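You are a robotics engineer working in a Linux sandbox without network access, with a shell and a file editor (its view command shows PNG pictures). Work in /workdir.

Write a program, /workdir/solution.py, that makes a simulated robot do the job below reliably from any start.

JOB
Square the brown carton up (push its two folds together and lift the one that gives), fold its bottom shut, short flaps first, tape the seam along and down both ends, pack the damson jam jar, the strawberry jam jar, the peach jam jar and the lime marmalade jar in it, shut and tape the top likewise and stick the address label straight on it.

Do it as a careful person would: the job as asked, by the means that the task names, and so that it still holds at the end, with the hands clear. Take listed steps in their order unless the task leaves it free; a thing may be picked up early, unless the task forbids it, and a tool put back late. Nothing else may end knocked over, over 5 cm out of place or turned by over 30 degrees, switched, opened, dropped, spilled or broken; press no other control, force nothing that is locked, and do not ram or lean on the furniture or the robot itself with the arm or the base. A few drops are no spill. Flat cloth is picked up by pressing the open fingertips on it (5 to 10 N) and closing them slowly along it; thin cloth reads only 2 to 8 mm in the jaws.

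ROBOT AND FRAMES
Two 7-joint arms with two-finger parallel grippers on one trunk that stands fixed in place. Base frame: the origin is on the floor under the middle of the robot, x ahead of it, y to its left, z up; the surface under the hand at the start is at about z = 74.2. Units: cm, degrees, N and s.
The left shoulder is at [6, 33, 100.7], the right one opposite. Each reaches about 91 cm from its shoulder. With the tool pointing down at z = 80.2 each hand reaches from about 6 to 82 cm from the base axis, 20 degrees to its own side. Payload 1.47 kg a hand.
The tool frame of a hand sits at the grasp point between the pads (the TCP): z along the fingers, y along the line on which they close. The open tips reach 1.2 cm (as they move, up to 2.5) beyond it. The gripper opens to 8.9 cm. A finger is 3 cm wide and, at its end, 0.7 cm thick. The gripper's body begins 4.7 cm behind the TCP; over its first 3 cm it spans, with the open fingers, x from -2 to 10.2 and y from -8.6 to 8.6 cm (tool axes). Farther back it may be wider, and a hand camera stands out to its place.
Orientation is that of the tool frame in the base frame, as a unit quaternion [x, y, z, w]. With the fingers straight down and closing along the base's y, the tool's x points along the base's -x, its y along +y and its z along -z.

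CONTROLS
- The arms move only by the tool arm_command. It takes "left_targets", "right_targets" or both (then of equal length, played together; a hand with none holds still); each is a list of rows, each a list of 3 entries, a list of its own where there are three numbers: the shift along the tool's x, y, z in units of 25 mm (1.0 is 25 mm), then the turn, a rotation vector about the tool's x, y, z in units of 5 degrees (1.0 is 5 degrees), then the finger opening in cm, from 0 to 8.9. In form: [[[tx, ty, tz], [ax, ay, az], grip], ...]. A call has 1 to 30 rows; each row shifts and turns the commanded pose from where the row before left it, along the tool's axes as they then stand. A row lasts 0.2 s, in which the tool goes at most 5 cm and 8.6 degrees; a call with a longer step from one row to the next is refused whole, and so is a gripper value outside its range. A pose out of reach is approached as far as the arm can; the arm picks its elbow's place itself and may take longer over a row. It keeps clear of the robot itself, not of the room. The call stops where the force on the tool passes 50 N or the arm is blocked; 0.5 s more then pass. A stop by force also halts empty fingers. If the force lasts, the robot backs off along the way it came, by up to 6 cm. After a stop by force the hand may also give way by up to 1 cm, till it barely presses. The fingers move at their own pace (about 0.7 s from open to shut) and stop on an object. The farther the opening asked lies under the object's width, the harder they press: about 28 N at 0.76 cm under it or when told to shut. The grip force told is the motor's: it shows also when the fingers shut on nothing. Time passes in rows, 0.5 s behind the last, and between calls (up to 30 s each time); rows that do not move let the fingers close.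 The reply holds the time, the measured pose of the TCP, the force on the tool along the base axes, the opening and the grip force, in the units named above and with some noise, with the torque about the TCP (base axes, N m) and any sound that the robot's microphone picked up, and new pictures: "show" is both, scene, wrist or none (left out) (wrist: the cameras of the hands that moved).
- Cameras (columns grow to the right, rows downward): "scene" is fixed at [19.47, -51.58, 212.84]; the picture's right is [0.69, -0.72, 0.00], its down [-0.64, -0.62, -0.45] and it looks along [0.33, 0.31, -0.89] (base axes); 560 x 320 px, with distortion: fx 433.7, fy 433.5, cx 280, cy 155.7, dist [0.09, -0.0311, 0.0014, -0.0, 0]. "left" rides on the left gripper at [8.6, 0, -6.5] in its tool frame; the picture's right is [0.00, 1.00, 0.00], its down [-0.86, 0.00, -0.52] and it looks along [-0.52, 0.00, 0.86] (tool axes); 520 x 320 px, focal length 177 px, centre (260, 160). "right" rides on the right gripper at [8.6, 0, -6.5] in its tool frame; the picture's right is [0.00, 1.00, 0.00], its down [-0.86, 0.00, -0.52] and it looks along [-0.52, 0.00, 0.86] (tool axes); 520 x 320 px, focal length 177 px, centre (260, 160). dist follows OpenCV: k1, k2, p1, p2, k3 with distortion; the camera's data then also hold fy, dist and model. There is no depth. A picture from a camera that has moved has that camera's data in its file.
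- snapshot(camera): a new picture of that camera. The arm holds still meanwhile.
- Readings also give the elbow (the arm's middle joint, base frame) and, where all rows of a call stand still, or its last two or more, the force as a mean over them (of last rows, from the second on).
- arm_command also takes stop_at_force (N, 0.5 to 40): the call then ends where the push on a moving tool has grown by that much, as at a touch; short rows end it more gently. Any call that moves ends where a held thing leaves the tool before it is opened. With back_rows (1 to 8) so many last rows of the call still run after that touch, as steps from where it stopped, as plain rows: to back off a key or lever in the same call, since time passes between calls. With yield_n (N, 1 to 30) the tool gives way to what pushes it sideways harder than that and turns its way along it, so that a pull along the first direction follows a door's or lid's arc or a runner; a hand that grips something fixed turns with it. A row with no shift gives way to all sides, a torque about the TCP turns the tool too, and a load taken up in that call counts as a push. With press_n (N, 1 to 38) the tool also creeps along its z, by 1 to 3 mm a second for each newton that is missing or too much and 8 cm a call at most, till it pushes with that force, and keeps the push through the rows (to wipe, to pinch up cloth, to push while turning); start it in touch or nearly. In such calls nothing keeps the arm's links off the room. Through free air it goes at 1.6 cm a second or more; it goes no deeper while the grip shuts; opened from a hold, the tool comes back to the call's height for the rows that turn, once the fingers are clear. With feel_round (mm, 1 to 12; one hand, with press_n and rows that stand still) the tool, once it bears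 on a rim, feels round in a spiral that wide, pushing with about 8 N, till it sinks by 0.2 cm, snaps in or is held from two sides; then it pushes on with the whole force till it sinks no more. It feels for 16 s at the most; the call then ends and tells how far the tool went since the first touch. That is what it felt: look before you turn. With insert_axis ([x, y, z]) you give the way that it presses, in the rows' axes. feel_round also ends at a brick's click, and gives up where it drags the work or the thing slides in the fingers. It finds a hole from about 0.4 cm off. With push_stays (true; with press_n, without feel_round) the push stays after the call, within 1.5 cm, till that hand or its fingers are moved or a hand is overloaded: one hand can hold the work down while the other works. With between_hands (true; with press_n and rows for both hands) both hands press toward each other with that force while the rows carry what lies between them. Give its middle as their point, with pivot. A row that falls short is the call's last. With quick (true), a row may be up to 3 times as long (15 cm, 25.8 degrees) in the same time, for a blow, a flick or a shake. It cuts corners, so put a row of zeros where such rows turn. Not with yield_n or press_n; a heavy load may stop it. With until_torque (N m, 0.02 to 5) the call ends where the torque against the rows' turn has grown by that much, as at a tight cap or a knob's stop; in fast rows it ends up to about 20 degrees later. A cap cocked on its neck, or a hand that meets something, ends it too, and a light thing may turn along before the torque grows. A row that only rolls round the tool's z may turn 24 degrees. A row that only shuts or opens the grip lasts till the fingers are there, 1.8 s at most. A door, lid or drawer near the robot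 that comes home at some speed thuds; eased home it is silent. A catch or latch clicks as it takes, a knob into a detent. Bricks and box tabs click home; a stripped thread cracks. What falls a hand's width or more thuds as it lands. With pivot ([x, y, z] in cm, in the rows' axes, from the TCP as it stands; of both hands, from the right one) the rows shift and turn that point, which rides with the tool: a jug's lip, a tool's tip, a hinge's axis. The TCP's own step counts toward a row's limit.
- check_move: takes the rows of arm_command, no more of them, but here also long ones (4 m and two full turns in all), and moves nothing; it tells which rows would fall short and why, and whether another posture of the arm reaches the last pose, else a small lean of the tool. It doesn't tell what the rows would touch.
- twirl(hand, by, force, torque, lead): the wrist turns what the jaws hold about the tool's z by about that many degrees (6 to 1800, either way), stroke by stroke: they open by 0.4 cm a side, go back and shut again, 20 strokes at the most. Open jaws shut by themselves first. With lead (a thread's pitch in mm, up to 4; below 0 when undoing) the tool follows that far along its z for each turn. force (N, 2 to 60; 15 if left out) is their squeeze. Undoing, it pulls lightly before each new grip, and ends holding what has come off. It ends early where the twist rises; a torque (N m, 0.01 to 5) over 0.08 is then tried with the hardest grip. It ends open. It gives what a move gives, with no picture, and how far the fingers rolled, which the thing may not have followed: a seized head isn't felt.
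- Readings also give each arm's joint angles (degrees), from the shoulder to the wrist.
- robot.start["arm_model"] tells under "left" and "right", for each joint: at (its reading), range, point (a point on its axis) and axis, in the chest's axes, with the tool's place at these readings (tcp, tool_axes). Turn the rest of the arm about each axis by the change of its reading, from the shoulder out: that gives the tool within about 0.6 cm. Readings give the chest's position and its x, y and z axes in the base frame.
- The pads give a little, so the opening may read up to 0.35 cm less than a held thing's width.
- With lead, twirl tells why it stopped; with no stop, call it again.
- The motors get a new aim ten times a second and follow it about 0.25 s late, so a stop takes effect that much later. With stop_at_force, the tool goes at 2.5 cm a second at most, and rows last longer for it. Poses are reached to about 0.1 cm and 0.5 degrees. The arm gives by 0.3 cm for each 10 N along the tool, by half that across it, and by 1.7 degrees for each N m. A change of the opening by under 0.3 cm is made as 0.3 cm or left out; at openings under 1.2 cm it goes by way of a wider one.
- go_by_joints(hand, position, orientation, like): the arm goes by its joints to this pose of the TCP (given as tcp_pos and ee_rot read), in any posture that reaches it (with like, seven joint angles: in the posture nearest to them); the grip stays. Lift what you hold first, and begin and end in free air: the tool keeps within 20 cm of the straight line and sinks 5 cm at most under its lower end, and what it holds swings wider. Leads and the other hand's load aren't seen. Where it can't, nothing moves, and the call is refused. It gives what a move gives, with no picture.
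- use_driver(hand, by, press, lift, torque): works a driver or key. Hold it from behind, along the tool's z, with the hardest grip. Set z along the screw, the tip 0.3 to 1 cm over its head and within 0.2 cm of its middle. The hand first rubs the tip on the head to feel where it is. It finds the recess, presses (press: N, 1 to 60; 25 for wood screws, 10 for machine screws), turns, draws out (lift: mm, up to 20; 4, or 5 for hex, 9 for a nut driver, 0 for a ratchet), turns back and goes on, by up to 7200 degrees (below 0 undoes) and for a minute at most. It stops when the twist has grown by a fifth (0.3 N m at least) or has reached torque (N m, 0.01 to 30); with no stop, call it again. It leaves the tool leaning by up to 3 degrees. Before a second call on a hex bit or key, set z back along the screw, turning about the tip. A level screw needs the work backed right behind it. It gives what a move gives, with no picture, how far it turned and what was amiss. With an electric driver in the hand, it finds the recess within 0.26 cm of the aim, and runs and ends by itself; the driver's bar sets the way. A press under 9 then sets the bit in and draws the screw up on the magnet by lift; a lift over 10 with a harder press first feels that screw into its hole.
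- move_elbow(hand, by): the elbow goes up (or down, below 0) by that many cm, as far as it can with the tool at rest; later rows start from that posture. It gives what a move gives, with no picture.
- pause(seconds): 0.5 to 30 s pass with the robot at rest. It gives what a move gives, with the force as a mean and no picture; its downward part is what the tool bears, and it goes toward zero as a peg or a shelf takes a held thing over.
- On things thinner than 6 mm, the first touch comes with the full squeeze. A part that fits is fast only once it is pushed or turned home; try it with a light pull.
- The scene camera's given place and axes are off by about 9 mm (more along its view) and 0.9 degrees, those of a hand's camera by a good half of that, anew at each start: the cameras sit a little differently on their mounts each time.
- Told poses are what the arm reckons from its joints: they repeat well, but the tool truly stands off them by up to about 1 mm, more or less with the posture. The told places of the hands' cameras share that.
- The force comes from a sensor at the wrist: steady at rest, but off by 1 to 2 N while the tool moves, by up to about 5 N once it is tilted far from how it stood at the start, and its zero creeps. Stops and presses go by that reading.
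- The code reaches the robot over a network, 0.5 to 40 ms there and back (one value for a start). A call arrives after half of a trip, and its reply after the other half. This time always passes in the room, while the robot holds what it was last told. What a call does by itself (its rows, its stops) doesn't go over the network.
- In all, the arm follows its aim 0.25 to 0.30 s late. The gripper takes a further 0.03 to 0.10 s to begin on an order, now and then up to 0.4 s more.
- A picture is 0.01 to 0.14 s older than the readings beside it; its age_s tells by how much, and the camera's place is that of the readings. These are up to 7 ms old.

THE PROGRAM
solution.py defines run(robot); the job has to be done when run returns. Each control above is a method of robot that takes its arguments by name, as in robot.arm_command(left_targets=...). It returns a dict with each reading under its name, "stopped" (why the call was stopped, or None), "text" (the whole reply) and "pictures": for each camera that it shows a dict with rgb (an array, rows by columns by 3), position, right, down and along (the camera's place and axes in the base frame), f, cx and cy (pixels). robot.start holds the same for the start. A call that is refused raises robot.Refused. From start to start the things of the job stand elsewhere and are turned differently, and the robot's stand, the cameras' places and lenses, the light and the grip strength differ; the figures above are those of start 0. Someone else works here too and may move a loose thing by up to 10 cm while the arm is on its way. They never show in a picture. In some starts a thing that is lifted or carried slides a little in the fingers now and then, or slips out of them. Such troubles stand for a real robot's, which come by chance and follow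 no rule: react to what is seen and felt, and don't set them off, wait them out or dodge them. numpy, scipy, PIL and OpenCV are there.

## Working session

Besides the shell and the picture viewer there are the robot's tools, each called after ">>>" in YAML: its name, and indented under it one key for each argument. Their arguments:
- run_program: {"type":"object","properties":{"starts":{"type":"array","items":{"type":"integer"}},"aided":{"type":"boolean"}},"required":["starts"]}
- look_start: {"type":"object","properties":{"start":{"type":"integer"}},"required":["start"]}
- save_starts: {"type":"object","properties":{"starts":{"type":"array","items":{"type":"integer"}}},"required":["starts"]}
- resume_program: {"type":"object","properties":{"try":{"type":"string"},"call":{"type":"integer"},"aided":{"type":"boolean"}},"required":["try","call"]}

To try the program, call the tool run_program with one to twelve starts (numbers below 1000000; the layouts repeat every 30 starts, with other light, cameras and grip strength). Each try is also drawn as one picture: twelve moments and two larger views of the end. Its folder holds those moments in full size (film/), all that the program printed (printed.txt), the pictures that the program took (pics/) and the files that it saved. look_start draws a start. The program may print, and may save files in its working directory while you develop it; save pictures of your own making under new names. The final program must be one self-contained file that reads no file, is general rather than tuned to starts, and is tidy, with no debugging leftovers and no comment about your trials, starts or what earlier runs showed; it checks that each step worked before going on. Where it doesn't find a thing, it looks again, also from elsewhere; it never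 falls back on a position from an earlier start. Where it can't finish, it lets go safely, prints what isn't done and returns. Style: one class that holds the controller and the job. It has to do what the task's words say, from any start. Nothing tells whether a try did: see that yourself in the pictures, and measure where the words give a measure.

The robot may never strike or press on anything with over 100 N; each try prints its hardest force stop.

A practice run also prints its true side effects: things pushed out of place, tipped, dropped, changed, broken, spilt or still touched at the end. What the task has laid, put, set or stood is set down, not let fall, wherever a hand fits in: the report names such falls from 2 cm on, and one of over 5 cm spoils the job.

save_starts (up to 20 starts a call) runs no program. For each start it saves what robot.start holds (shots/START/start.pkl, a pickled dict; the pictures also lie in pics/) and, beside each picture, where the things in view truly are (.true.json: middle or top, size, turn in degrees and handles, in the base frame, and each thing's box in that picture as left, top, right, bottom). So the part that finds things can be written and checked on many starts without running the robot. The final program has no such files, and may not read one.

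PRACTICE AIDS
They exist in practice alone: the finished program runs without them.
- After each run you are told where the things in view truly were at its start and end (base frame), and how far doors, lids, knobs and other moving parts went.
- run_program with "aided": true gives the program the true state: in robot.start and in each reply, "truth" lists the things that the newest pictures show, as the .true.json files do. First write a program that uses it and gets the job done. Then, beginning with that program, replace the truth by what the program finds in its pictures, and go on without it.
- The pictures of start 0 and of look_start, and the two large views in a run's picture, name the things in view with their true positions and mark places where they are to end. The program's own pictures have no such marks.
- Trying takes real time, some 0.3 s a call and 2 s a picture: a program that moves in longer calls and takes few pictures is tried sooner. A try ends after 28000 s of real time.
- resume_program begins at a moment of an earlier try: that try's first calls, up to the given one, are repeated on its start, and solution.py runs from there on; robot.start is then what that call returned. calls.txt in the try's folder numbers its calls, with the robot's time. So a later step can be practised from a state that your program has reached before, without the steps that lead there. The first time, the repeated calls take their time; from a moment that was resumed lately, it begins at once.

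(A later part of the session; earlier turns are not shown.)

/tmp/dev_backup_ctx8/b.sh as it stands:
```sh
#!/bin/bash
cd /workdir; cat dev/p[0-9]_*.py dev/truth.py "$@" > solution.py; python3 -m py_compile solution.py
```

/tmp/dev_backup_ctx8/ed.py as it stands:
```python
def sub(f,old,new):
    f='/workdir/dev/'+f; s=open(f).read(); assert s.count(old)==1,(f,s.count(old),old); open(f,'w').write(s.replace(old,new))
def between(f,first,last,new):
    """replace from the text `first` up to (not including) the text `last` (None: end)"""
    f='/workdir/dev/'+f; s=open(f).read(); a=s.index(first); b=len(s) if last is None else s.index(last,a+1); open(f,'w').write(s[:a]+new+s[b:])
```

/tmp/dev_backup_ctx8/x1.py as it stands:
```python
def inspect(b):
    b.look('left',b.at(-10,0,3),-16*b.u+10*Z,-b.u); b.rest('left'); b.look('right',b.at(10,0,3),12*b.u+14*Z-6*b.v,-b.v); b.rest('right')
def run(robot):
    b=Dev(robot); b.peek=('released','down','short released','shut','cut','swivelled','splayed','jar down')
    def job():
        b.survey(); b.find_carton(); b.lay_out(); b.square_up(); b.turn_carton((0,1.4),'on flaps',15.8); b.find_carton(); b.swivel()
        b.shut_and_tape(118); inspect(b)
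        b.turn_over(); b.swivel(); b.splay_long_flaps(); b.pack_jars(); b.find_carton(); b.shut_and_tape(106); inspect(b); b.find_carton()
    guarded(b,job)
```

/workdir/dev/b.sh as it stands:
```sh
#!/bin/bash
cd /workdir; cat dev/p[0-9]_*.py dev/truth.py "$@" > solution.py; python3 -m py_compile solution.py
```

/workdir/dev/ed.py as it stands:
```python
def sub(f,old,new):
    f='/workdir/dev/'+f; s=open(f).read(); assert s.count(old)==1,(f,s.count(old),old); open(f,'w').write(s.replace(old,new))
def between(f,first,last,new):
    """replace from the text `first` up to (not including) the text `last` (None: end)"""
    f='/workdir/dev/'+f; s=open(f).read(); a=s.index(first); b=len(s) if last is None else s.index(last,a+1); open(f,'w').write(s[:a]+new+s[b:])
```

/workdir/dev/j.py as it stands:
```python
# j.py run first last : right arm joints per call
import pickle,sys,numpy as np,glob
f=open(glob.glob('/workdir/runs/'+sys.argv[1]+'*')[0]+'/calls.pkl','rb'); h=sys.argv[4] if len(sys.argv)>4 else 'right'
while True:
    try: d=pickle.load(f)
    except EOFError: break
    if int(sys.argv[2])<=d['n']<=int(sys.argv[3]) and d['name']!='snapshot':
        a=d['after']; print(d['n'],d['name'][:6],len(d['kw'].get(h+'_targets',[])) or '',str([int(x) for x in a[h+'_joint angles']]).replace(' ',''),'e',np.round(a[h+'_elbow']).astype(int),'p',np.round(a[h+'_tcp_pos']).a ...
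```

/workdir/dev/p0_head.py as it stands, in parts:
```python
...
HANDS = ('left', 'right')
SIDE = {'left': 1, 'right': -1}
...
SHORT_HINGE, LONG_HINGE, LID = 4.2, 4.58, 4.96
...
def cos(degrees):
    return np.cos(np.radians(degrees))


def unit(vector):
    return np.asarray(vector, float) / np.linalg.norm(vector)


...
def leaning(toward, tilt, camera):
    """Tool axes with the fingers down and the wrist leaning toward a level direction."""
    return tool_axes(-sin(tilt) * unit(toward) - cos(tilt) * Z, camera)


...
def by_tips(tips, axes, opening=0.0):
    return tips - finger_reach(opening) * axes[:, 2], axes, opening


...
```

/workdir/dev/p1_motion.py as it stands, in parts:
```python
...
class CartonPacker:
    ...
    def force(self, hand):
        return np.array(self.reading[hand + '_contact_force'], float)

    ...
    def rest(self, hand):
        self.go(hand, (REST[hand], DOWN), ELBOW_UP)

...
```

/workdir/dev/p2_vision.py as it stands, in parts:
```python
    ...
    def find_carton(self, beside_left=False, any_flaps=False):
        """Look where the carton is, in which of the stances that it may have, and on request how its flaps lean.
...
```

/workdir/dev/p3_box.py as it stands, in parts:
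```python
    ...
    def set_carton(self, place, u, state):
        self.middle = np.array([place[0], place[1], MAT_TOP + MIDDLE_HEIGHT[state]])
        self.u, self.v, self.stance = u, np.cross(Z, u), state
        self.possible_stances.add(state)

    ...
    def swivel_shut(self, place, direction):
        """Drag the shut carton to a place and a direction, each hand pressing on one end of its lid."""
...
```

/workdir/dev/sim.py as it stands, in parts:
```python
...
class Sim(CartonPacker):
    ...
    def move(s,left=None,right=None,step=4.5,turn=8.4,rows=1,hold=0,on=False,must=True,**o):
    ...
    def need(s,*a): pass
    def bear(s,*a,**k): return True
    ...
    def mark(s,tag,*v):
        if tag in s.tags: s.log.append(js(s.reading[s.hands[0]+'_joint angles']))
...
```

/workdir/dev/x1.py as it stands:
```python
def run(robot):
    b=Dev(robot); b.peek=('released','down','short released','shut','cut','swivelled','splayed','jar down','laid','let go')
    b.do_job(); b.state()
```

```bash
cd /workdir; python3 dev/j.py 075_start164 236 272 right | cut -c1-120; grep -E "!!|TROUBLE" runs/075_start164/log.txt | cut -c1-330; awk '$1>=236 && $1<=275' runs/075_start164/log.txt | grep -E "carton fit|clamped|turned|swiv" | cut -c1-170;  grep -E "^2[0-9] mat" runs/075_start164/log.txt
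```

```text
236 arm_co 2 [0,16,8,105,23,43,-65] e [ 19 -32 127] p [ 65 -21  94] F [0 0 0] 
237 arm_co 2 [0,17,8,106,24,43,-66] e [ 20 -32 127] p [ 65 -21  94] F [0 0 0] 
238 arm_co 2 [0,17,8,106,24,42,-66] e [ 20 -32 127] p [ 65 -21  94] F [0 1 0] 
239 arm_co 2 [0,17,8,106,24,42,-66] e [ 20 -32 127] p [ 65 -21  93] F [0 0 3] 
240 arm_co 2 [-1,17,8,106,24,42,-66] e [ 20 -32 127] p [ 65 -21  93] F [0 1 4] 
241 arm_co 2 [-1,17,8,107,24,41,-66] e [ 20 -32 127] p [ 65 -21  93] F [1 1 4] 
242 arm_co 2 [-1,17,8,107,24,41,-66] e [ 20 -32 127] p [ 65 -21  93] F [1 0 4] 
243 arm_co 2 [-1,17,8,106,24,42,-66] e [ 20 -32 127] p [ 65 -21  93] F [0 1 5] 
244 arm_co 2 [-1,17,8,107,24,41,-67] e [ 20 -32 127] p [ 65 -21  93] F [1 1 6] 
245 arm_co 19 [5,-4,4,138,-10,21,19] e [  9 -32 130] p [ 56 -25  93] F [0 0 0] 
247 arm_co 3 [6,-11,3,127,-5,39,14] e [  5 -33 130] p [ 56 -25 103] F [0 0 0] 
248 arm_co  [6,-11,3,127,-5,39,14] e [  5 -33 131] p [ 56 -25 103] F [0 1 0] 
249 go_by_  [6,-11,3,127,-5,39,14] e [  5 -33 131] p [ 56 -25 103] F [0 1 0] 
250 arm_co 3 [10,-21,10,120,-4,61,22] e [  0 -33 130] p [ 48 -18 112] F [1 1 0] 
252 go_by_  [10,-21,10,120,-4,61,22] e [  0 -33 130] p [ 48 -18 112] F [0 0 0] 
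254 arm_co 6 [8,-1,3,102,1,89,-12] e [ 11 -32 130] p [ 47 -24 105] F [0 0 0] 
255 arm_co 9 [0,9,0,99,14,124,-50] e [ 16 -33 129] p [ 36 -27 105] F [0 0 0] 
256 arm_co 16 [-14,11,11,127,8,141,-127] e [ 17 -35 128] p [ 20 -31 105] F [-1  1  0] 
257 arm_co 9 [-14,-1,10,111,10,121,-124] e [ 10 -33 130] p [ 31 -30 105] F [-1  0  0] 
258 arm_co 9 [-13,-2,9,109,10,60,-124] e [ 10 -33 130] p [ 58 -34 105] F [0 1 0] 
259 arm_co 9 [-12,-2,7,109,11,-4,-124] e [ 10 -33 130] p [ 70 -40 129] F [1 1 0] 
260 arm_co 18 [-24,54,15,23,50,102,-87] e [ 31 -43 113] p [ 72 -34 117] F [ 0  0 -1] 
261 arm_co  [-24,55,15,22,50,102,-87] e [ 31 -43 113] p [ 72 -34 117] F [ 0  0 -1] 
262 go_by_  [-24,56,16,21,48,102,-86] e [ 31 -43 113] p [ 72 -34 117] F [ 0  0 -1] 
263 arm_co 1 [-24,56,16,21,48,102,-86] e [ 31 -43 113] p [ 72 -34 117] F [ 0  0 -1] 
264 go_by_  [-3,-13,0,102,0,90,-4] e [  4 -33 130] p [ 46 -36 114] F [0 0 0] 
265 arm_co 5 [3,-15,17,114,-3,61,21] e [  3 -32 130] p [ 51 -17 112] F [1 0 0] 
267 arm_co 1 [3,-16,17,114,-3,60,21] e [  3 -32 130] p [ 51 -17 112] F [0 0 0] 
269 arm_co 17 [1,10,5,114,23,36,-53] e [ 16 -32 128] p [ 64 -23  95] F [1 0 0] 
270 arm_co  [1,10,5,114,23,36,-53] e [ 16 -32 128] p [ 64 -23  95] F [1 0 0] 
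271 arm_co  [1,10,5,114,23,36,-53] e [ 16 -32 128] p [ 64 -23  95] F [1 0 0] 
272 arm_co  [1,10,5,114,23,36,-53] e [ 16 -32 128] p [ 64 -23  95] F [1 0 0] 
  !! 253 go_by_joints the robot refused a move (it found no way there; nothing moved)
  !! 260  ['right hand out of reach, approached as far as the arm can: row 15 (row 15: the arm is stretched; short by 0.5 cm and 4.0 degrees)'] [[1, 13, 74, 122, 76, -70, -41], [-24, 54, 15, 23, 50, 102, -87]]
260 TROUBLE a hand could not reach its place L[-18.8,0.5,27.8] F[0.1,-0.3,0.4] w0.0 [1,13,74,122,76,-70,-41] R[20.6,-1.4,30.9] F[0.2,0.2,-0.7] w8.9 [-24,54,15,23,50,102,-87]
245 swivelled L[-5.3,2.5,5.0] F[-2.5,0.1,6.1] w0.0 [-25,64,78,97,-42,41,54] R[2.3,-9.3,4.9] F[-0.1,0.4,0.3] w0.0 [5,-4,4,138,-10,21,19]
251 carton fit on flaps [ 59.59 -16.73 -47.65   0.09  90.    90.    90.  ] 0.96
266 carton fit on flaps [ 59.73 -16.67 -47.18  -0.2   90.    90.    90.  ] 0.96
268 carton fit on flaps [ 59.48 -16.67 -46.65  -0.98  90.    90.    90.  ] 0.96
21 mat [ 55.94 -17.87  74.2 ]
```

```bash
cd /workdir; for R in runs/07[345]*; do echo -n "${R:5} "; grep -A6 -m1 " swivelled " $R/log.txt | grep -E "swivelled|carton fit" | head -2 | sed -E 's/\[-?[0-9]+,-?[0-9]+,[-0-9,]*\]//g; s/w0.0//g' | cut -c1-110 | awk '{printf "%s ", $0}' | sed -E 's/ +/ /g; s/carton fit on flaps//' | cut -c1-140; echo; done | grep -v '^$'
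```

```text
073_start119 248 swivelled L[-3.2,-3.9,5.0] F[-3.4,0.7,7.1] R[6.7,-13.6,5.4] F[2.0,2.4,6.2] 254  [ 55.74 -31.07 -82.62 -0.31 90. 90. 90. ] 0.96 
073_start120 233 swivelled L[-5.4,4.4,5.0] F[-3.6,-2.4,6.5] R[3.0,-6.8,5.4] F[0.9,1.7,6.4] 239  [ 59.59 -17.93 -75.91 -0.42 90. 90. 90. ] 0.98 
073_start121 225 swivelled L[-6.1,0.2,5.0] F[-4.1,0.4,3.2] R[2.8,-10.3,5.4] F[2.8,2.7,5.2] 231  [ 57.62 -22.66 -69.05 -0.36 90. 90. 90. ] 0.98 
073_start123 234 swivelled L[-3.9,-0.8,5.1] F[-3.8,0.1,7.1] R[4.9,-11.8,5.4] F[0.8,2.3,4.8] 240  [ 57.74 -24.6 -79.72 -0.14 90. 90. 90. ] 0.97 
073_start125 236 swivelled L[-4.3,-3.6,5.0] F[-3.1,-0.2,7.1] R[4.8,-14.1,5.3] F[0.7,3.4,6.4] 242  [ 55.72 -28.69 -80.46 -0.34 90. 90. 90. ] 0.96 
073_start135 239 swivelled L[-0.4,-3.9,4.9] F[-1.3,0.6,5.3] R[9.5,-13.7,5.4] F[0.8,2.5,5.3] 245  [ 57.8 -33.86 -87.85 -0.36 90. 90. 90. ] 0.97 
074_start121 229 swivelled L[-4.3,-0.0,5.0] F[-3.7,0.0,3.0] R[4.7,-10.4,5.4] F[2.3,3.3,5.8] 235  [ 57.19 -24.12 -81.8 -0.56 90. 90. 90. ] 0.98 
074_start123 233 swivelled L[-4.5,-1.1,5.0] F[-3.4,-0.6,7.0] R[4.3,-11.7,5.4] F[1.8,2.2,5.6] 239  [ 57.73 -24.79 -78.98 -0.17 90. 90. 90. ] 0.98 
074_start125 235 swivelled L[-1.0,-4.3,5.0] F[-2.5,0.8,5.6] R[8.2,-14.8,5.2] F[0.6,3.4,5.7] 241  [ 56.06 -30.76 -86.14 0.08 90. 90. 90. ] 0.96 
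074_start135 236 swivelled L[-2.3,-3.3,5.0] F[-3.0,0.3,5.9] R[7.4,-13.0,5.4] F[1.1,2.8,5.5] 242  [ 57.95 -33.74 -86.73 -0.08 90. 90. 90. ] 0.97 
074_start41 233 swivelled L[-1.3,1.3,4.8] F[-1.3,-0.8,5.2] R[8.3,-8.8,5.4] F[1.5,2.2,5.1] 239  [ 63.08 -27.86 -85.34 0.26 90. 90. 90. ] 0.97 
074_start46 233 swivelled L[-3.5,-1.9,5.0] F[-3.5,0.2,6.4] R[5.4,-12.7,5.4] F[1.1,1.7,4.8] 239  [ 58.77 -26.85 -78.5 -0.25 90. 90. 90. ] 0.97 
075_start152 231 swivelled L[-5.1,1.7,5.0] F[-3.4,-1.7,7.6] R[4.5,-8.2,5.4] F[2.8,2.2,6.7] 237  [ 58.44 -24.11 -79.82 -0.38 90. 90. 90. ] 0.98 
075_start154 229 swivelled L[-9.6,1.6,5.1] F[-2.4,-0.8,6.5] R[-0.7,-9.3,5.4] F[1.1,2.0,5.9] 235  [ 55.71 -18.98 -77.96 -0.63 90. 90. 90. ] 0.95 
075_start156 
075_start157 230 swivelled L[-2.3,0.7,5.0] F[-3.6,0.5,5.4] R[6.3,-10.1,5.5] F[1.5,1.5,4.3] 236  [ 59.54 -24.85 -80.45 -0.42 90. 90. 90. ] 0.97 
075_start158 244 swivelled L[-5.2,-4.9,5.0] F[-2.4,1.1,7.6] R[4.0,-15.2,5.3] F[0.5,2.0,4.7] 250  [ 55.13 -28.92 -82.53 0.01 90. 90. 90. ] 0.97 
075_start160 251 swivelled L[-6.7,6.4,5.0] F[-1.0,-2.9,6.7] R[1.5,-4.6,5.4] F[2.6,0.4,4.9] 257  [ 58.96 -14.07 -76.82 -0.38 90. 90. 90. ] 0.96 
075_start162 229 swivelled L[-5.6,1.7,5.0] F[-0.8,-2.7,4.9] R[2.9,-9.2,5.4] F[1.7,2.0,5.9] 235  [ 58.01 -20.71 -83.88 -0.29 90. 90. 90. ] 0.97 
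075_start164 245 swivelled L[-5.3,2.5,5.0] F[-2.5,0.1,6.1] R[2.3,-9.3,4.9] F[-0.1,0.4,0.3] 251  [ 59.59 -16.73 -47.65 0.09 90. 90. 90. ] 0.96 
075_start167 237 swivelled L[-7.2,-5.4,5.0] F[0.1,0.1,5.6] R[1.9,-16.1,5.3] F[1.0,2.7,5.5] 243  [ 53.21 -27.82 -86.62 -0.16 90. 90. 90. ] 0.98 
075_start168 238 swivelled L[-3.6,-1.2,4.9] F[-2.4,-0.9,6.1] R[7.0,-10.4,5.3] F[1.5,2.7,5.1] 244  [ 58.04 -34.12 -85.32 -0.31 90. 90. 90. ] 0.97 
075_start169 231 swivelled L[-4.4,7.8,5.0] F[-3.3,-1.5,6.7] R[4.2,-3.4,5.4] F[2.3,1.3,4.9] 237  [ 68.14 -16.25 -81.81 0.01 90. 90. 90. ] 0.97 
075_start178 255 swivelled L[-5.3,3.0,5.1] F[-3.6,-1.5,6.1] R[5.1,-6.2,5.4] F[1.8,1.2,4.0] 261  [ 63.69 -30.04 -75.94 -0.04 90. 90. 90. ] 0.97 
```

```bash
cd /workdir; cat > /tmp/e.py <<'E'
exec(open('dev/ed.py').read())
between('p3_box.py',"    def swivel_shut(","    # ---------------------------------------------------------------- flaps",'''    def swivel_shut(self, place, direction):
        """Drag the shut carton to a place and a direction, the hands pressing on opposite corners of its lid."""
        def on_lid(hand, f, height):
            u = unit(self.u + (direction - self.u) * f)
            middle, v = self.middle + (place - self.middle) * [f, f, 0], np.cross(Z, u)
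            axes = leaning(-u, 40, v) if hand == 'left' else leaning(-v, 25, v)
            return by_tips(middle - SIDE[hand] * (8.2 * u + 4.6 * v) + (LID + height) * Z, axes)

        for far, askew in ((3, 8), (4, 15), (6, 20)):
            if np.linalg.norm((place - self.middle)[:2]) < far and self.u @ direction > cos(askew):
                return
            self.move(**{hand: [on_lid(hand, 0, 12), on_lid(hand, 0, 1.6)] for hand in HANDS}, hold=2)
            height = {}
            for hand in HANDS:
                self.need(self.bear(hand, -6 * Z, self.force(hand)), 'a hand missed the lid of the carton')
                height[hand] = self.aim[hand][0][2] - on_lid(hand, 0, 0)[0][2]
            self.mark('on lid')
            self.move(**{hand: [on_lid(hand, f, height[hand]) for f in np.linspace(0, 1, 9)] for hand in HANDS},
                      step=1.2, turn=4, on=True)
            self.mark('swivelled')
            self.move(**{hand: on_lid(hand, 1, 10) for hand in HANDS})
            self.rest('left')
            self.set_carton(place, direction, self.stance)
            self.find_carton()

''')
E
python3 /tmp/e.py; for r in 075_start169 075_start152 074_start41; do grep -E -B3 -A1 "missed the peach" runs/$r/log.txt | cut -c1-190; done;  grep -E -B6 -A12 "slipped" runs/075_start167/log.txt | cut -c1-200 | grep -v " roll "
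```

```text
342 DONE packing the strawberry jam jar L[-59.5,20.4,30.7] F[0.1,0.1,0.0] w6.2 [-3,-29,-1,118,0,90,-4] R[-5.5,-4.7,31.1] F[0.1,0.9,0.6] w8.9 [-19,4,37,94,-8,65,19]
345 fit peach jam jar [74.89 24.21] 0.85
345 fit lime marmalade jar [74.52 10.09] 0.94
348 TROUBLE the fingers missed the peach jam jar L[-23.6,37.0,-2.7] F[0.0,0.1,0.2] w0.0 [4,44,3,90,-4,25,2] R[-5.1,-27.3,33.5] F[-0.3,0.9,0.6] w8.9 [-5,-13,0,102,0,90,-4]
356 carton fit upright [ 68.13 -19.24 -42.32  -0.08   0.76 -32.23 -27.19] 0.96
327 DONE packing the strawberry jam jar L[-56.1,27.8,31.6] F[0.4,0.2,-0.3] w8.9 [-7,-29,1,119,0,90,-6] R[-5.5,-4.6,31.1] F[0.3,-0.5,0.7] w8.9 [-42,-19,48,110,14,65,2]
330 fit peach jam jar [63.45 21.44] 0.93
330 fit lime marmalade jar [64.72  1.53] 0.91
333 TROUBLE the fingers missed the peach jam jar L[-27.5,34.1,-2.9] F[0.4,0.3,-0.3] w0.0 [3,35,9,99,-7,46,4] R[-1.7,-20.0,33.5] F[0.1,-0.1,0.2] w8.9 [-4,-13,0,102,0,90,-4]
341 carton fit upright [ 60.71 -22.32 -42.14  -0.11   0.01 -35.47 -27.3 ] 0.96
329 DONE packing the strawberry jam jar L[-61.7,23.1,31.5] F[0.4,0.1,0.2] w8.9 [-8,-29,2,119,1,89,-6] R[-5.3,-5.0,30.8] F[0.1,-0.2,0.2] w8.9 [-8,-6,18,105,0,64,10]
332 fit peach jam jar [70.94 18.14] 0.86
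332 fit lime marmalade jar None 0
335 TROUBLE the fingers missed the peach jam jar L[-25.1,34.5,-2.8] F[0.6,0.4,0.6] w0.0 [4,40,8,98,1,22,-19] R[-4.5,-21.3,33.5] F[-0.2,0.4,0.8] w8.9 [-4,-13,0,102,0,90,-4]
343 carton fit upright [ 64.41 -24.29 -45.28   0.6    0.78 -44.04 -23.65] 0.95
482 tilted L[0.0,5.8,5.2] F[3.2,-0.5,19.9] w0.0 [37,48,-6,80,98,40,-42] R[-19.4,1.5,15.0] F[-12.8,-0.6,3.0] w2.2 [-21,-17,69,154,47,-17,121] roller[-12.3,0.1,-6.5]
483 off wall L[0.1,5.8,5.2] F[2.2,-0.8,20.6] w0.0 [37,48,-6,80,97,40,-42] R[-23.9,1.2,13.5] F[-0.3,-0.1,-3.8] w2.2 [-32,-32,93,155,55,-18,128] roller[-14.5,-0.2,-6.9]
484 cut L[0.0,5.8,5.2] F[1.8,-0.4,20.6] w0.0 [37,48,-6,80,97,40,-42] R[-21.0,1.3,32.3] F[0.1,0.2,-3.8] w2.2 [-21,-53,53,142,45,22,122] roller[-11.6,0.1,12.0] snap
      ft=90.2 lt=89.9 bat=90.1 rt=89.9 lw=89.4 rw=89.4 baw=90.6 | bc[0.3,7.2,-0.3] lmj[5.2,-2.6,-1.2] lw[-9.8,0.0,-0.3] rw[10.5,0.0,-0.3] baw[0.4,-7.1,-0.2] None
  !! 491 stopped in row 28 (right hand): the held thing left the tool; the commanded pose is now the measured one [] [[-8, -29, 1, 119, 1, 90, -6], [-30, 9, -1, 102, 6, 59, -34]]
491 TROUBLE the tape gun slipped out of the fingers L[-56.9,25.9,30.3] F[0.9,0.3,0.4] w0.0 [-8,-29,1,119,1,90,-6] R[21.6,-32.7,17.8] F[0.3,-0.2,0.2] w0.0 [-30,9,-1,102,6,59,-34]
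497 gun fit [ 52.3  -62.5   13.42] 0.77
499 gun fit [ 52.39 -62.6   14.1 ] 0.85
503 gun fit [ 52.32 -62.61  13.73] 0.92
505 at gun L[-56.9,25.9,30.3] F[0.7,0.5,0.4] w0.0 [-7,-29,1,119,0,90,-6] R[20.4,-40.3,-3.6] F[-0.1,0.0,0.5] w6.5 [-43,25,-4,124,82,37,-133]
507 gun level L[-56.9,25.9,30.3] F[0.7,0.4,0.6] w0.0 [-7,-29,1,119,0,90,-6] R[18.5,-42.5,17.5] F[-0.3,-0.3,-4.3] w2.2 [-29,2,-12,112,8,58,-45] roller[31.5,-34.9,2.6]
510 gun down L[-56.9,25.9,30.3] F[0.7,0.7,0.5] w0.0 [-7,-29,1,119,0,90,-6] R[23.9,-30.3,-3.6] F[0.2,0.1,-0.7] w2.2 [-43,30,13,118,98,18,-132]
516 gun fit [ 61.99 -58.2    4.37] 0.87
518 carton fit upright [ 61.63 -21.48 -41.93  -0.04  90.    90.    90.  ] 0.97
      true [61.7,-21.6,78.9] -42.2 wall 89.4
518 tape [0.34 0.34 0.35 0.33 0.32 0.32 0.35]
522 tape [0.43 0.41 0.41]
526 tape [0.47 0.47 0.48]
```

```bash
cd /workdir; for r in 075_start169 075_start152 074_start41; do grep -E "fit peach" runs/$r/log.txt | grep -v None | cut -d' ' -f1,6-9 | tr '\n' ' '; echo; done; dev/b.sh dev/x1.py
```

```text
22 [75.22 24.32] 0.87 22 [75.06 24.38] 0.87 302 [75.02 24.26] 0.9 345 [74.89 24.21] 0.85 358 [69.83 29.49] 0.86 363 [69.64 29.35] 0.91 377 [64.53  0.66] 0.9 
22 [63.56 21.64] 0.89 22 [63.52 21.75] 0.87 315 [63.51 21.88] 0.91 330 [63.45 21.44] 0.93 343 [56.98 22.16] 0.88 348 [56.83 21.94] 0.92 362 [53.79  4.59] 0.87 
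21 [71.36 18.1 ] 0.89 21 [71.12 18.31] 0.9 317 [71.11 17.96] 0.93 332 [70.94 18.14] 0.86 345 [65.71 12.01] 0.91 350 [65.59 12.06] 0.88 364 [59.01 -0.28] 0.91 
```

>>> run_program:
  starts: [156,178,160,162,164,171,173,170]
  aided: true

```text
start 156: the program ran to its end; ended at 1121 s after 589 calls; force stops 0; side effects: none; picture: runs/076_start156/film.png
truly, at the start (base frame, cm): brown carton middle [60.0, -6.0, 74.4], turned -90.0 degrees; damson jam jar middle [49.4, 29.7, 77.1], turned -132.0 degrees; brown carton inside top [56.0, -6.0, 81.5], turned -90.0 degrees; strawberry jam jar middle [58.9, 31.1, 77.1], turned -117.0 degrees; peach jam jar middle [49.3, 10.7, 77.2], turned 39.0 degrees; lime marmalade jar middle [59.0, 13.5, 77.1], turned -90.0 degrees; address label middle [71.0, 18.0, 81.5], turned -90.0 degrees; brown carton left bottom flap middle [52.3, -3.0, 75.0], turned to 0.0 degrees (shut 90.0, open 0.0); brown carton front bottom flap middle [51.9, -6.0, 74.4], turned to 0.0 degrees (shut 90.0, open 0.0); brown carton back bottom flap middle [51.9, -20.0, 75.3], turned to 0.0 degrees (shut 90.0, open 0.0); brown carton left wall middle [60.0, -3.0, 75.0], turned to 2.0 degrees (shut 90.0, open 0.0); brown carton back wall middle [60.0, -20.0, 75.3], turned to 178.0 degrees (shut 90.0, open 0.0); label feeder middle [73.6, 18.0, 77.7], turned -90.0 degrees; brown carton left top flap middle [67.7, -3.0, 75.0], turned to 0.0 degrees (shut 90.0, open 0.0); brown carton front top flap middle [68.1, -6.0, 74.4], turned to 0.0 degrees (shut 90.0, open 0.0)
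truly, at the end (base frame, cm): brown carton middle [65.1, -11.0, 78.9], turned -36.0 degrees; address label middle [60.7, -16.6, 83.7], turned -126.0 degrees; brown carton back top flap middle [58.8, -19.8, 83.5], turned to 90.0 degrees (shut 90.0, open 0.0); brown carton back wall middle [56.7, -22.7, 78.9], turned to 90.5 degrees (shut 90.0, open 0.0); brown carton left top flap middle [55.6, -12.9, 83.1], turned to 89.7 degrees (shut 90.0, open 0.0); brown carton right top flap middle [66.2, -20.8, 83.1], turned to 89.7 degrees (shut 90.0, open 0.0); brown carton front top flap middle [63.0, -13.9, 83.5], turned to 90.0 degrees (shut 90.0, open 0.0); red tape gun middle [63.7, -43.5, 76.9], turned 4.0 degrees; brown carton left wall middle [52.7, -10.8, 78.9], turned to 89.5 degrees (shut 90.0, open 0.0)
truly, parts that move: brown carton left bottom flap turns from 90 (shut) to 0 (open) degrees: 0 at the start, 0 to 102.7 on the way, 89.7 at the end; brown carton front bottom flap turns from 90 (shut) to 0 (open) degrees: 0 at the start, 0 to 90.3 on the way, 90 at the end; brown carton back bottom flap turns from 90 (shut) to 0 (open) degrees: 0 at the start, 0 to 90.3 on the way, 90 at the end; brown carton left wall turns from 90 (shut) to 0 (open) degrees: 2 at the start, 2 to 135 on the way, 89.5 at the end; brown carton back wall turns from 90 (shut) to 0 (open) degrees: 178 at the start, 45 to 178 on the way, 90.5 at the end; brown carton left top flap turns from 90 (shut) to 0 (open) degrees: 0 at the start, -0.8 to 90 on the way, 89.7 at the end; brown carton front top flap turns from 90 (shut) to 0 (open) degrees: 0 at the start, -62.7 to 90.3 on the way, 90 at the end; brown carton back top flap turns from 90 (shut) to 0 (open) degrees: 0 at the start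, -62.1 to 90.3 on the way, 90 at the end

start 178: the program ran to its end; ended at 1425 s after 808 calls; force stops 1, the hardest at 52 N; side effects: none; picture: runs/076_start178/film.png
truly, at the start (base frame, cm): damson jam jar middle [59.6, -5.8, 77.1], turned 28.0 degrees; brown carton inside top [62.8, -30.6, 81.5], turned -98.0 degrees; strawberry jam jar middle [58.4, 11.2, 77.1], turned -7.0 degrees; peach jam jar middle [68.8, 10.1, 77.1], turned -137.0 degrees; lime marmalade jar middle [67.8, -8.7, 77.1], turned -176.0 degrees; address label middle [79.4, -0.8, 81.5], turned -87.0 degrees; brown carton left bottom flap middle [59.5, -27.1, 75.0], turned to 0.0 degrees (shut 90.0, open 0.0); brown carton front bottom flap middle [58.7, -30.0, 74.4], turned to 0.0 degrees (shut 90.0, open 0.0); brown carton left wall middle [67.2, -28.1, 75.0], turned to 2.0 degrees (shut 90.0, open 0.0); brown carton back bottom flap middle [56.8, -43.9, 75.3], turned to 0.0 degrees (shut 90.0, open 0.0); brown carton back wall middle [64.8, -45.0, 75.3], turned to 178.0 degrees (shut 90.0, open 0.0); brown carton left top flap middle [74.9, -29.2, 75.0], turned to 0.0 degrees (shut 90.0, open 0.0); brown carton front top flap middle [74.8, -32.3, 74.4], turned to 0.0 degrees (shut 90.0, open 0.0); brown carton back top flap middle [72.9, -46.1, 75.3], turned to 0.0 degrees (shut 90.0, open 0.0)
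truly, at the end (base frame, cm): brown carton middle [69.1, -20.3, 78.9], turned -46.0 degrees; address label middle [63.8, -25.3, 83.7], turned -136.0 degrees; brown carton back top flap middle [61.6, -28.1, 83.5], turned to 90.0 degrees (shut 90.0, open 0.0); brown carton left top flap middle [59.5, -20.6, 83.1], turned to 89.7 degrees (shut 90.0, open 0.0); brown carton back wall middle [59.0, -30.6, 78.9], turned to 91.6 degrees (shut 90.0, open 0.0); brown carton front top flap middle [66.5, -22.8, 83.5], turned to 90.0 degrees (shut 90.0, open 0.0); brown carton left wall middle [57.0, -18.1, 78.9], turned to 88.4 degrees (shut 90.0, open 0.0)
truly, parts that move: brown carton left bottom flap turns from 90 (shut) to 0 (open) degrees: 0 at the start, 0 to 102.8 on the way, 89.7 at the end; brown carton front bottom flap turns from 90 (shut) to 0 (open) degrees: 0 at the start, 0 to 90.3 on the way, 90 at the end; brown carton left wall turns from 90 (shut) to 0 (open) degrees: 2 at the start, 2 to 134.9 on the way, 88.4 at the end; brown carton back bottom flap turns from 90 (shut) to 0 (open) degrees: 0 at the start, -0.4 to 90.3 on the way, 90 at the end; brown carton back wall turns from 90 (shut) to 0 (open) degrees: 178 at the start, 45.1 to 178 on the way, 91.6 at the end; brown carton left top flap turns from 90 (shut) to 0 (open) degrees: 0 at the start, -3.8 to 90 on the way, 89.7 at the end; brown carton front top flap turns from 90 (shut) to 0 (open) degrees: 0 at the start, -63.1 to 90.3 on the way, 90 at the end; brown carton back top flap turns from 90 (shut) to 0 (open) degrees: 0 at the start, -60.7 to 90.3 on the way, 90 at the end

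start 160: the program ran to its end; ended at 1121 s after 609 calls; force stops 0; side effects: none; picture: runs/076_start160/film.png
truly, at the start (base frame, cm): damson jam jar middle [54.2, 20.0, 77.1], turned -176.0 degrees; brown carton inside top [62.5, -4.3, 81.5], turned -79.0 degrees; strawberry jam jar middle [63.7, 22.5, 77.1], turned 74.0 degrees; peach jam jar middle [63.7, 14.3, 77.1], turned -64.0 degrees; lime marmalade jar middle [71.6, 29.2, 77.1], turned -92.0 degrees; address label middle [74.9, 17.6, 81.5], turned -87.0 degrees; brown carton left bottom flap middle [58.3, -2.0, 75.0], turned to 0.0 degrees (shut 90.0, open 0.0); brown carton front bottom flap middle [58.4, -5.1, 74.4], turned to 0.0 degrees (shut 90.0, open 0.0); brown carton back bottom flap middle [61.0, -18.8, 75.3], turned to 0.0 degrees (shut 90.0, open 0.0); brown carton left wall middle [65.9, -0.6, 75.0], turned to 2.0 degrees (shut 90.0, open 0.0)
truly, at the end (base frame, cm): brown carton middle [64.3, -10.6, 78.9], turned -36.0 degrees; address label middle [60.0, -16.6, 83.7], turned -127.0 degrees; brown carton back top flap middle [58.1, -19.5, 83.5], turned to 90.0 degrees (shut 90.0, open 0.0); brown carton back wall middle [56.0, -22.3, 78.9], turned to 91.0 degrees (shut 90.0, open 0.0); brown carton right top flap middle [65.4, -20.4, 83.1], turned to 89.7 degrees (shut 90.0, open 0.0); brown carton left top flap middle [54.8, -12.5, 83.1], turned to 89.7 degrees (shut 90.0, open 0.0); brown carton front top flap middle [62.2, -13.5, 83.5], turned to 90.0 degrees (shut 90.0, open 0.0); brown carton right wall middle [68.3, -22.5, 78.9], turned to 89.0 degrees (shut 90.0, open 0.0); brown carton left wall middle [51.9, -10.5, 78.9], turned to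 89.0 degrees (shut 90.0, open 0.0)
truly, parts that move: brown carton left bottom flap turns from 90 (shut) to 0 (open) degrees: 0 at the start, 0 to 102.7 on the way, 89.7 at the end; brown carton front bottom flap turns from 90 (shut) to 0 (open) degrees: 0 at the start, -0.1 to 90.3 on the way, 90 at the end; brown carton back bottom flap turns from 90 (shut) to 0 (open) degrees: 0 at the start, 0 to 90.3 on the way, 90 at the end; brown carton left wall turns from 90 (shut) to 0 (open) degrees: 2 at the start, 2 to 135 on the way, 89 at the end; brown carton back wall turns from 90 (shut) to 0 (open) degrees: 178 at the start, 45 to 178 on the way, 91 at the end; brown carton left top flap turns from 90 (shut) to 0 (open) degrees: 0 at the start, -2.8 to 90 on the way, 89.7 at the end; brown carton front top flap turns from 90 (shut) to 0 (open) degrees: 0 at the start, -62.6 to 90.3 on the way, 90 at the end; brown carton back top flap turns from 90 (shut) to 0 (open) degrees: 0 at the start, -61.8 to 90.3 on the way, 90 at the end

start 162: the program ran to its end; ended at 1126 s after 604 calls; force stops 0; side effects: none; picture: runs/076_start162/film.png
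truly, at the start (base frame, cm): brown carton middle [60.9, -15.5, 74.4], turned -66.0 degrees; damson jam jar middle [54.4, 24.7, 77.1], turned -80.0 degrees; brown carton inside top [57.3, -17.1, 81.5], turned -66.0 degrees; strawberry jam jar middle [55.7, 6.3, 77.1], turned 39.0 degrees; peach jam jar middle [66.1, 25.8, 77.1], turned 80.0 degrees; lime marmalade jar middle [58.2, 15.3, 77.1], turned -108.0 degrees; address label middle [74.0, 12.6, 81.5], turned -83.0 degrees; brown carton left bottom flap middle [52.6, -15.9, 75.0], turned to 0.0 degrees (shut 90.0, open 0.0); brown carton front bottom flap middle [53.5, -18.8, 74.4], turned to 0.0 degrees (shut 90.0, open 0.0); brown carton left wall middle [59.7, -12.7, 75.0], turned to 2.0 degrees (shut 90.0, open 0.0); brown carton back bottom flap middle [59.2, -31.5, 75.3], turned to 0.0 degrees (shut 90.0, open 0.0); brown carton left top flap middle [66.7, -9.5, 75.0], turned to 0.0 degrees (shut 90.0, open 0.0); brown carton back wall middle [66.6, -28.2, 75.3], turned to 178.0 degrees (shut 90.0, open 0.0); brown carton front top flap middle [68.3, -12.1, 74.4], turned to 0.0 degrees (shut 90.0, open 0.0); brown carton back top flap middle [74.0, -24.9, 75.3], turned to 0.0 degrees (shut 90.0, open 0.0)
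truly, at the end (base frame, cm): brown carton middle [65.0, -12.0, 78.9], turned -38.0 degrees; address label middle [60.5, -17.5, 83.7], turned -127.0 degrees; brown carton back top flap middle [58.5, -20.6, 83.5], turned to 90.0 degrees (shut 90.0, open 0.0); brown carton back wall middle [56.3, -23.4, 78.9], turned to 90.8 degrees (shut 90.0, open 0.0); brown carton left top flap middle [55.5, -13.6, 83.1], turned to 89.7 degrees (shut 90.0, open 0.0); brown carton front top flap middle [62.8, -14.8, 83.5], turned to 90.0 degrees (shut 90.0, open 0.0); brown carton left wall middle [52.6, -11.4, 78.9], turned to 89.2 degrees (shut 90.0, open 0.0)
truly, parts that move: brown carton left bottom flap turns from 90 (shut) to 0 (open) degrees: 0 at the start, 0 to 103 on the way, 89.7 at the end; brown carton front bottom flap turns from 90 (shut) to 0 (open) degrees: 0 at the start, -0.1 to 90.3 on the way, 90 at the end; brown carton left wall turns from 90 (shut) to 0 (open) degrees: 2 at the start, 2 to 134.9 on the way, 89.2 at the end; brown carton back bottom flap turns from 90 (shut) to 0 (open) degrees: 0 at the start, 0 to 90.3 on the way, 90 at the end; brown carton left top flap turns from 90 (shut) to 0 (open) degrees: 0 at the start, -2.8 to 90 on the way, 89.7 at the end; brown carton back wall turns from 90 (shut) to 0 (open) degrees: 178 at the start, 45.1 to 178 on the way, 90.8 at the end; brown carton front top flap turns from 90 (shut) to 0 (open) degrees: 0 at the start, -63.1 to 90.3 on the way, 90 at the end; brown carton back top flap turns from 90 (shut) to 0 (open) degrees: 0 at the start, -60.5 to 90.3 on the way, 90 at the end

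start 164: the program ran to its end; ended at 1058 s after 576 calls; force stops 0; side effects: none; picture: runs/076_start164/film.png
truly, at the start (base frame, cm): brown carton middle [50.9, -15.9, 74.4], turned -62.0 degrees; damson jam jar middle [49.4, 19.8, 77.1], turned 87.0 degrees; brown carton inside top [47.4, -17.7, 81.5], turned -62.0 degrees; strawberry jam jar middle [58.0, 26.3, 77.1], turned 88.0 degrees; peach jam jar middle [46.0, 11.2, 77.1], turned -12.0 degrees; lime marmalade jar middle [54.8, 11.4, 77.1], turned -114.0 degrees; address label middle [66.0, 13.0, 81.5], turned -90.0 degrees; brown carton left bottom flap middle [42.6, -16.9, 75.0], turned to 0.0 degrees (shut 90.0, open 0.0); brown carton left wall middle [49.5, -13.2, 75.0], turned to 2.0 degrees (shut 90.0, open 0.0); brown carton front bottom flap middle [43.7, -19.7, 74.4], turned to 0.0 degrees (shut 90.0, open 0.0); brown carton left top flap middle [56.3, -9.6, 75.0], turned to 0.0 degrees (shut 90.0, open 0.0); brown carton front top flap middle [58.1, -12.1, 74.4], turned to 0.0 degrees (shut 90.0, open 0.0); brown carton back bottom flap middle [50.3, -32.1, 75.3], turned to 0.0 degrees (shut 90.0, open 0.0); brown carton back wall middle [57.5, -28.2, 75.3], turned to 178.0 degrees (shut 90.0, open 0.0); brown carton right bottom flap middle [52.1, -34.5, 74.6], turned to -0.0 degrees (shut 90.0, open 0.0); brown carton back top flap middle [64.7, -24.4, 75.3], turned to 0.0 degrees (shut 90.0, open 0.0)
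truly, at the end (base frame, cm): brown carton middle [64.3, -9.8, 78.9], turned -37.0 degrees; address label middle [60.0, -15.4, 83.7], turned -127.0 degrees; brown carton back top flap middle [57.9, -18.5, 83.5], turned to 90.0 degrees (shut 90.0, open 0.0); brown carton back wall middle [55.8, -21.4, 78.9], turned to 90.7 degrees (shut 90.0, open 0.0); brown carton right top flap middle [65.3, -19.6, 83.1], turned to 89.8 degrees (shut 90.0, open 0.0); brown carton left top flap middle [54.7, -11.6, 83.1], turned to 89.8 degrees (shut 90.0, open 0.0); brown carton front top flap middle [62.1, -12.7, 83.5], turned to 90.1 degrees (shut 90.0, open 0.0); red tape gun middle [57.8, -50.3, 76.9], turned -1.0 degrees; brown carton right wall middle [68.2, -21.7, 78.9], turned to 89.3 degrees (shut 90.0, open 0.0); brown carton left wall middle [51.9, -9.5, 78.9], turned to 89.3 degrees (shut 90.0, open 0.0)
truly, parts that move: brown carton left bottom flap turns from 90 (shut) to 0 (open) degrees: 0 at the start, 0 to 103.2 on the way, 89.7 at the end; brown carton left wall turns from 90 (shut) to 0 (open) degrees: 2 at the start, 2 to 135 on the way, 89.3 at the end; brown carton front bottom flap turns from 90 (shut) to 0 (open) degrees: 0 at the start, -0.3 to 90.3 on the way, 90 at the end; brown carton left top flap turns from 90 (shut) to 0 (open) degrees: 0 at the start, -3 to 90 on the way, 89.8 at the end; brown carton front top flap turns from 90 (shut) to 0 (open) degrees: 0 at the start, -62.9 to 90.3 on the way, 90.1 at the end; brown carton back bottom flap turns from 90 (shut) to 0 (open) degrees: 0 at the start, 0 to 90.4 on the way, 90 at the end; brown carton back wall turns from 90 (shut) to 0 (open) degrees: 178 at the start, 45 to 178 on the way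, 90.7 at the end; brown carton right bottom flap turns from 90 (shut) to 0 (open) degrees: -0 at the start, -0 to 107 on the way, 89.7 at the end

start 171: the program ran to its end; ended at 1158 s after 617 calls; force stops 0; side effects: none; picture: runs/076_start171/film.png
truly, at the start (base frame, cm): brown carton middle [60.9, -10.0, 74.4], turned -96.0 degrees; damson jam jar middle [60.5, 24.8, 77.1], turned 36.0 degrees; brown carton inside top [57.0, -9.6, 81.5], turned -96.0 degrees; strawberry jam jar middle [53.1, 12.2, 77.1], turned -3.0 degrees; peach jam jar middle [73.3, 24.4, 77.1], turned -159.0 degrees; lime marmalade jar middle [60.8, 7.7, 77.1], turned -64.0 degrees; address label middle [74.9, 11.9, 81.5], turned -92.0 degrees; brown carton front bottom flap middle [52.8, -9.1, 74.4], turned to 0.0 degrees (shut 90.0, open 0.0); brown carton left bottom flap middle [53.5, -6.2, 75.0], turned to 0.0 degrees (shut 90.0, open 0.0); brown carton back bottom flap middle [51.3, -23.1, 75.3], turned to 0.0 degrees (shut 90.0, open 0.0); brown carton left wall middle [61.2, -7.0, 75.0], turned to 2.0 degrees (shut 90.0, open 0.0); brown carton back wall middle [59.4, -23.9, 75.3], turned to 178.0 degrees (shut 90.0, open 0.0); brown carton left top flap middle [68.9, -7.8, 75.0], turned to 0.0 degrees (shut 90.0, open 0.0); brown carton front top flap middle [69.0, -10.9, 74.4], turned to 0.0 degrees (shut 90.0, open 0.0); brown carton back top flap middle [67.5, -24.8, 75.3], turned to 0.0 degrees (shut 90.0, open 0.0)
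truly, at the end (base frame, cm): brown carton middle [64.6, -12.7, 78.9], turned -38.0 degrees; address label middle [59.7, -18.0, 83.7], turned -125.0 degrees; brown carton back top flap middle [58.1, -21.3, 83.5], turned to 90.0 degrees (shut 90.0, open 0.0); brown carton back wall middle [55.9, -24.1, 78.9], turned to 90.8 degrees (shut 90.0, open 0.0); brown carton left top flap middle [55.1, -14.3, 83.1], turned to 89.7 degrees (shut 90.0, open 0.0); brown carton right top flap middle [65.5, -22.5, 83.1], turned to 89.7 degrees (shut 90.0, open 0.0); brown carton front top flap middle [62.4, -15.5, 83.5], turned to 90.0 degrees (shut 90.0, open 0.0); brown carton left wall middle [52.3, -12.2, 78.9], turned to 89.2 degrees (shut 90.0, open 0.0)
truly, parts that move: brown carton front bottom flap turns from 90 (shut) to 0 (open) degrees: 0 at the start, -0.3 to 90.3 on the way, 90 at the end; brown carton left bottom flap turns from 90 (shut) to 0 (open) degrees: 0 at the start, 0 to 104 on the way, 89.7 at the end; brown carton back bottom flap turns from 90 (shut) to 0 (open) degrees: 0 at the start, 0 to 90.3 on the way, 90 at the end; brown carton left wall turns from 90 (shut) to 0 (open) degrees: 2 at the start, 2 to 135 on the way, 89.2 at the end; brown carton back wall turns from 90 (shut) to 0 (open) degrees: 178 at the start, 45 to 178 on the way, 90.8 at the end; brown carton left top flap turns from 90 (shut) to 0 (open) degrees: 0 at the start, -2.9 to 90 on the way, 89.7 at the end; brown carton front top flap turns from 90 (shut) to 0 (open) degrees: 0 at the start, -62.5 to 90.3 on the way, 90 at the end; brown carton back top flap turns from 90 (shut) to 0 (open) degrees: 0 at the start, -60.1 to 90.3 on the way, 90 at the end

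start 173: the program ran to its end; ended at 75 s after 63 calls; force stops 0; side effects: none; picture: runs/076_start173/film.png
truly, at the start (base frame, cm): damson jam jar middle [52.1, 20.0, 77.1], turned 113.0 degrees; brown carton inside top [56.1, -11.3, 81.5], turned -109.0 degrees; strawberry jam jar middle [60.2, 9.1, 77.1], turned -101.0 degrees; peach jam jar middle [50.4, 8.8, 77.1], turned -55.0 degrees; lime marmalade jar middle [63.7, 23.5, 77.1], turned 173.0 degrees; address label middle [71.0, 13.0, 81.5], turned -90.0 degrees; brown carton left bottom flap middle [53.5, -7.2, 75.0], turned to 0.0 degrees (shut 90.0, open 0.0); brown carton front bottom flap middle [52.1, -9.9, 74.4], turned to 0.0 degrees (shut 90.0, open 0.0); brown carton back bottom flap middle [47.5, -23.2, 75.3], turned to 0.0 degrees (shut 90.0, open 0.0); brown carton right bottom flap middle [46.9, -26.1, 74.6], turned to -0.0 degrees (shut 90.0, open 0.0); brown carton left wall middle [60.8, -9.7, 75.0], turned to 2.0 degrees (shut 90.0, open 0.0); brown carton back wall middle [55.2, -25.8, 75.3], turned to 178.0 degrees (shut 90.0, open 0.0); brown carton left top flap middle [68.1, -12.3, 75.0], turned to 0.0 degrees (shut 90.0, open 0.0); brown carton front top flap middle [67.5, -15.2, 74.4], turned to 0.0 degrees (shut 90.0, open 0.0); brown carton back top flap middle [62.9, -28.5, 75.3], turned to 0.0 degrees (shut 90.0, open 0.0); label feeder middle [73.6, 13.0, 77.7], turned -90.0 degrees
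truly, at the end (base frame, cm): damson jam jar middle [52.1, 20.0, 77.1], turned 113.0 degrees; brown carton inside top [56.1, -11.3, 81.5], turned -109.0 degrees; strawberry jam jar middle [60.2, 9.1, 77.1], turned -101.0 degrees; peach jam jar middle [50.4, 8.8, 77.1], turned -55.0 degrees; lime marmalade jar middle [63.7, 23.5, 77.1], turned 173.0 degrees; address label middle [71.0, 13.0, 81.5], turned -90.0 degrees; brown carton right bottom flap middle [46.9, -26.1, 74.6], turned to -0.0 degrees (shut 90.0, open 0.0); brown carton back bottom flap middle [47.5, -23.2, 75.3], turned to 0.0 degrees (shut 90.0, open 0.0); brown carton back wall middle [55.2, -25.8, 75.3], turned to 178.0 degrees (shut 90.0, open 0.0); brown carton back top flap middle [62.9, -28.5, 75.3], turned to 0.0 degrees (shut 90.0, open 0.0); red tape gun middle [62.3, -51.0, 76.9], turned -4.0 degrees
truly, parts that move: brown carton left bottom flap turns from 90 (shut) to 0 (open) degrees: 0 at the start, 0 to 0 on the way, 0 at the end; brown carton front bottom flap turns from 90 (shut) to 0 (open) degrees: 0 at the start, 0 to 0 on the way, 0 at the end; brown carton back bottom flap turns from 90 (shut) to 0 (open) degrees: 0 at the start, 0 to 0 on the way, 0 at the end; brown carton right bottom flap turns from 90 (shut) to 0 (open) degrees: -0 at the start, -0 to -0 on the way, -0 at the end; brown carton left wall turns from 90 (shut) to 0 (open) degrees: 2 at the start, 2 to 2 on the way, 2 at the end; brown carton back wall turns from 90 (shut) to 0 (open) degrees: 178 at the start, 178 to 178 on the way, 178 at the end; brown carton left top flap turns from 90 (shut) to 0 (open) degrees: 0 at the start, 0 to 0 on the way, 0 at the end; brown carton front top flap turns from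 90 (shut) to 0 (open) degrees: 0 at the start, 0 to 0 on the way, 0 at the end
Stopped because the packing mat is not to be seen. Not done: looking the table over, finding the jars, squaring the carton up, standing it bottom up, shutting and taping its bottom, turning it over, opening it wide, packing the damson jam jar, packing the strawberry jam jar, packing the peach jam jar, packing the lime marmalade jar, shutting and taping its top, sticking the label on.

start 170: the program ran to its end; ended at 1200 s after 639 calls; force stops 0; side effects: none; picture: runs/076_start170/film.png
truly, at the start (base frame, cm): brown carton middle [67.3, -26.8, 74.4], turned -88.0 degrees; damson jam jar middle [59.3, 4.7, 77.1], turned 158.0 degrees; brown carton inside top [63.3, -27.0, 81.5], turned -88.0 degrees; strawberry jam jar middle [58.8, -4.7, 77.1], turned -127.0 degrees; peach jam jar middle [66.9, 11.2, 77.1], turned -7.0 degrees; lime marmalade jar middle [69.8, -2.0, 77.1], turned 8.0 degrees; address label middle [80.7, -0.5, 81.5], turned -89.0 degrees; brown carton left bottom flap middle [59.4, -24.1, 75.0], turned to 0.0 degrees (shut 90.0, open 0.0); brown carton front bottom flap middle [59.1, -27.1, 74.4], turned to 0.0 degrees (shut 90.0, open 0.0); brown carton back bottom flap middle [59.6, -41.1, 75.3], turned to 0.0 degrees (shut 90.0, open 0.0); brown carton left wall middle [67.1, -23.8, 75.0], turned to 2.0 degrees (shut 90.0, open 0.0)
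truly, at the end (base frame, cm): brown carton middle [69.0, -21.5, 78.9], turned -46.0 degrees; address label middle [63.7, -26.3, 83.7], turned -136.0 degrees; brown carton back top flap middle [61.4, -29.2, 83.5], turned to 90.0 degrees (shut 90.0, open 0.0); brown carton left top flap middle [59.4, -21.8, 83.1], turned to 89.7 degrees (shut 90.0, open 0.0); brown carton back wall middle [58.9, -31.7, 78.9], turned to 91.2 degrees (shut 90.0, open 0.0); brown carton right top flap middle [68.5, -31.4, 83.1], turned to 89.7 degrees (shut 90.0, open 0.0); brown carton front top flap middle [66.4, -24.0, 83.5], turned to 90.0 degrees (shut 90.0, open 0.0); brown carton left wall middle [56.9, -19.3, 78.9], turned to 88.8 degrees (shut 90.0, open 0.0)
truly, parts that move: brown carton left bottom flap turns from 90 (shut) to 0 (open) degrees: 0 at the start, 0 to 99.8 on the way, 89.7 at the end; brown carton front bottom flap turns from 90 (shut) to 0 (open) degrees: 0 at the start, -0.2 to 90.3 on the way, 90 at the end; brown carton back bottom flap turns from 90 (shut) to 0 (open) degrees: 0 at the start, 0 to 90.3 on the way, 90 at the end; brown carton left wall turns from 90 (shut) to 0 (open) degrees: 2 at the start, 2 to 135 on the way, 88.8 at the end; brown carton back wall turns from 90 (shut) to 0 (open) degrees: 178 at the start, 45 to 178 on the way, 91.2 at the end; brown carton left top flap turns from 90 (shut) to 0 (open) degrees: 0 at the start, -3 to 90 on the way, 89.7 at the end; brown carton front top flap turns from 90 (shut) to 0 (open) degrees: 0 at the start, -63.1 to 90.3 on the way, 90 at the end; brown carton back top flap turns from 90 (shut) to 0 (open) degrees: 0 at the start, -60.1 to 90.3 on the way, 90 at the end
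```

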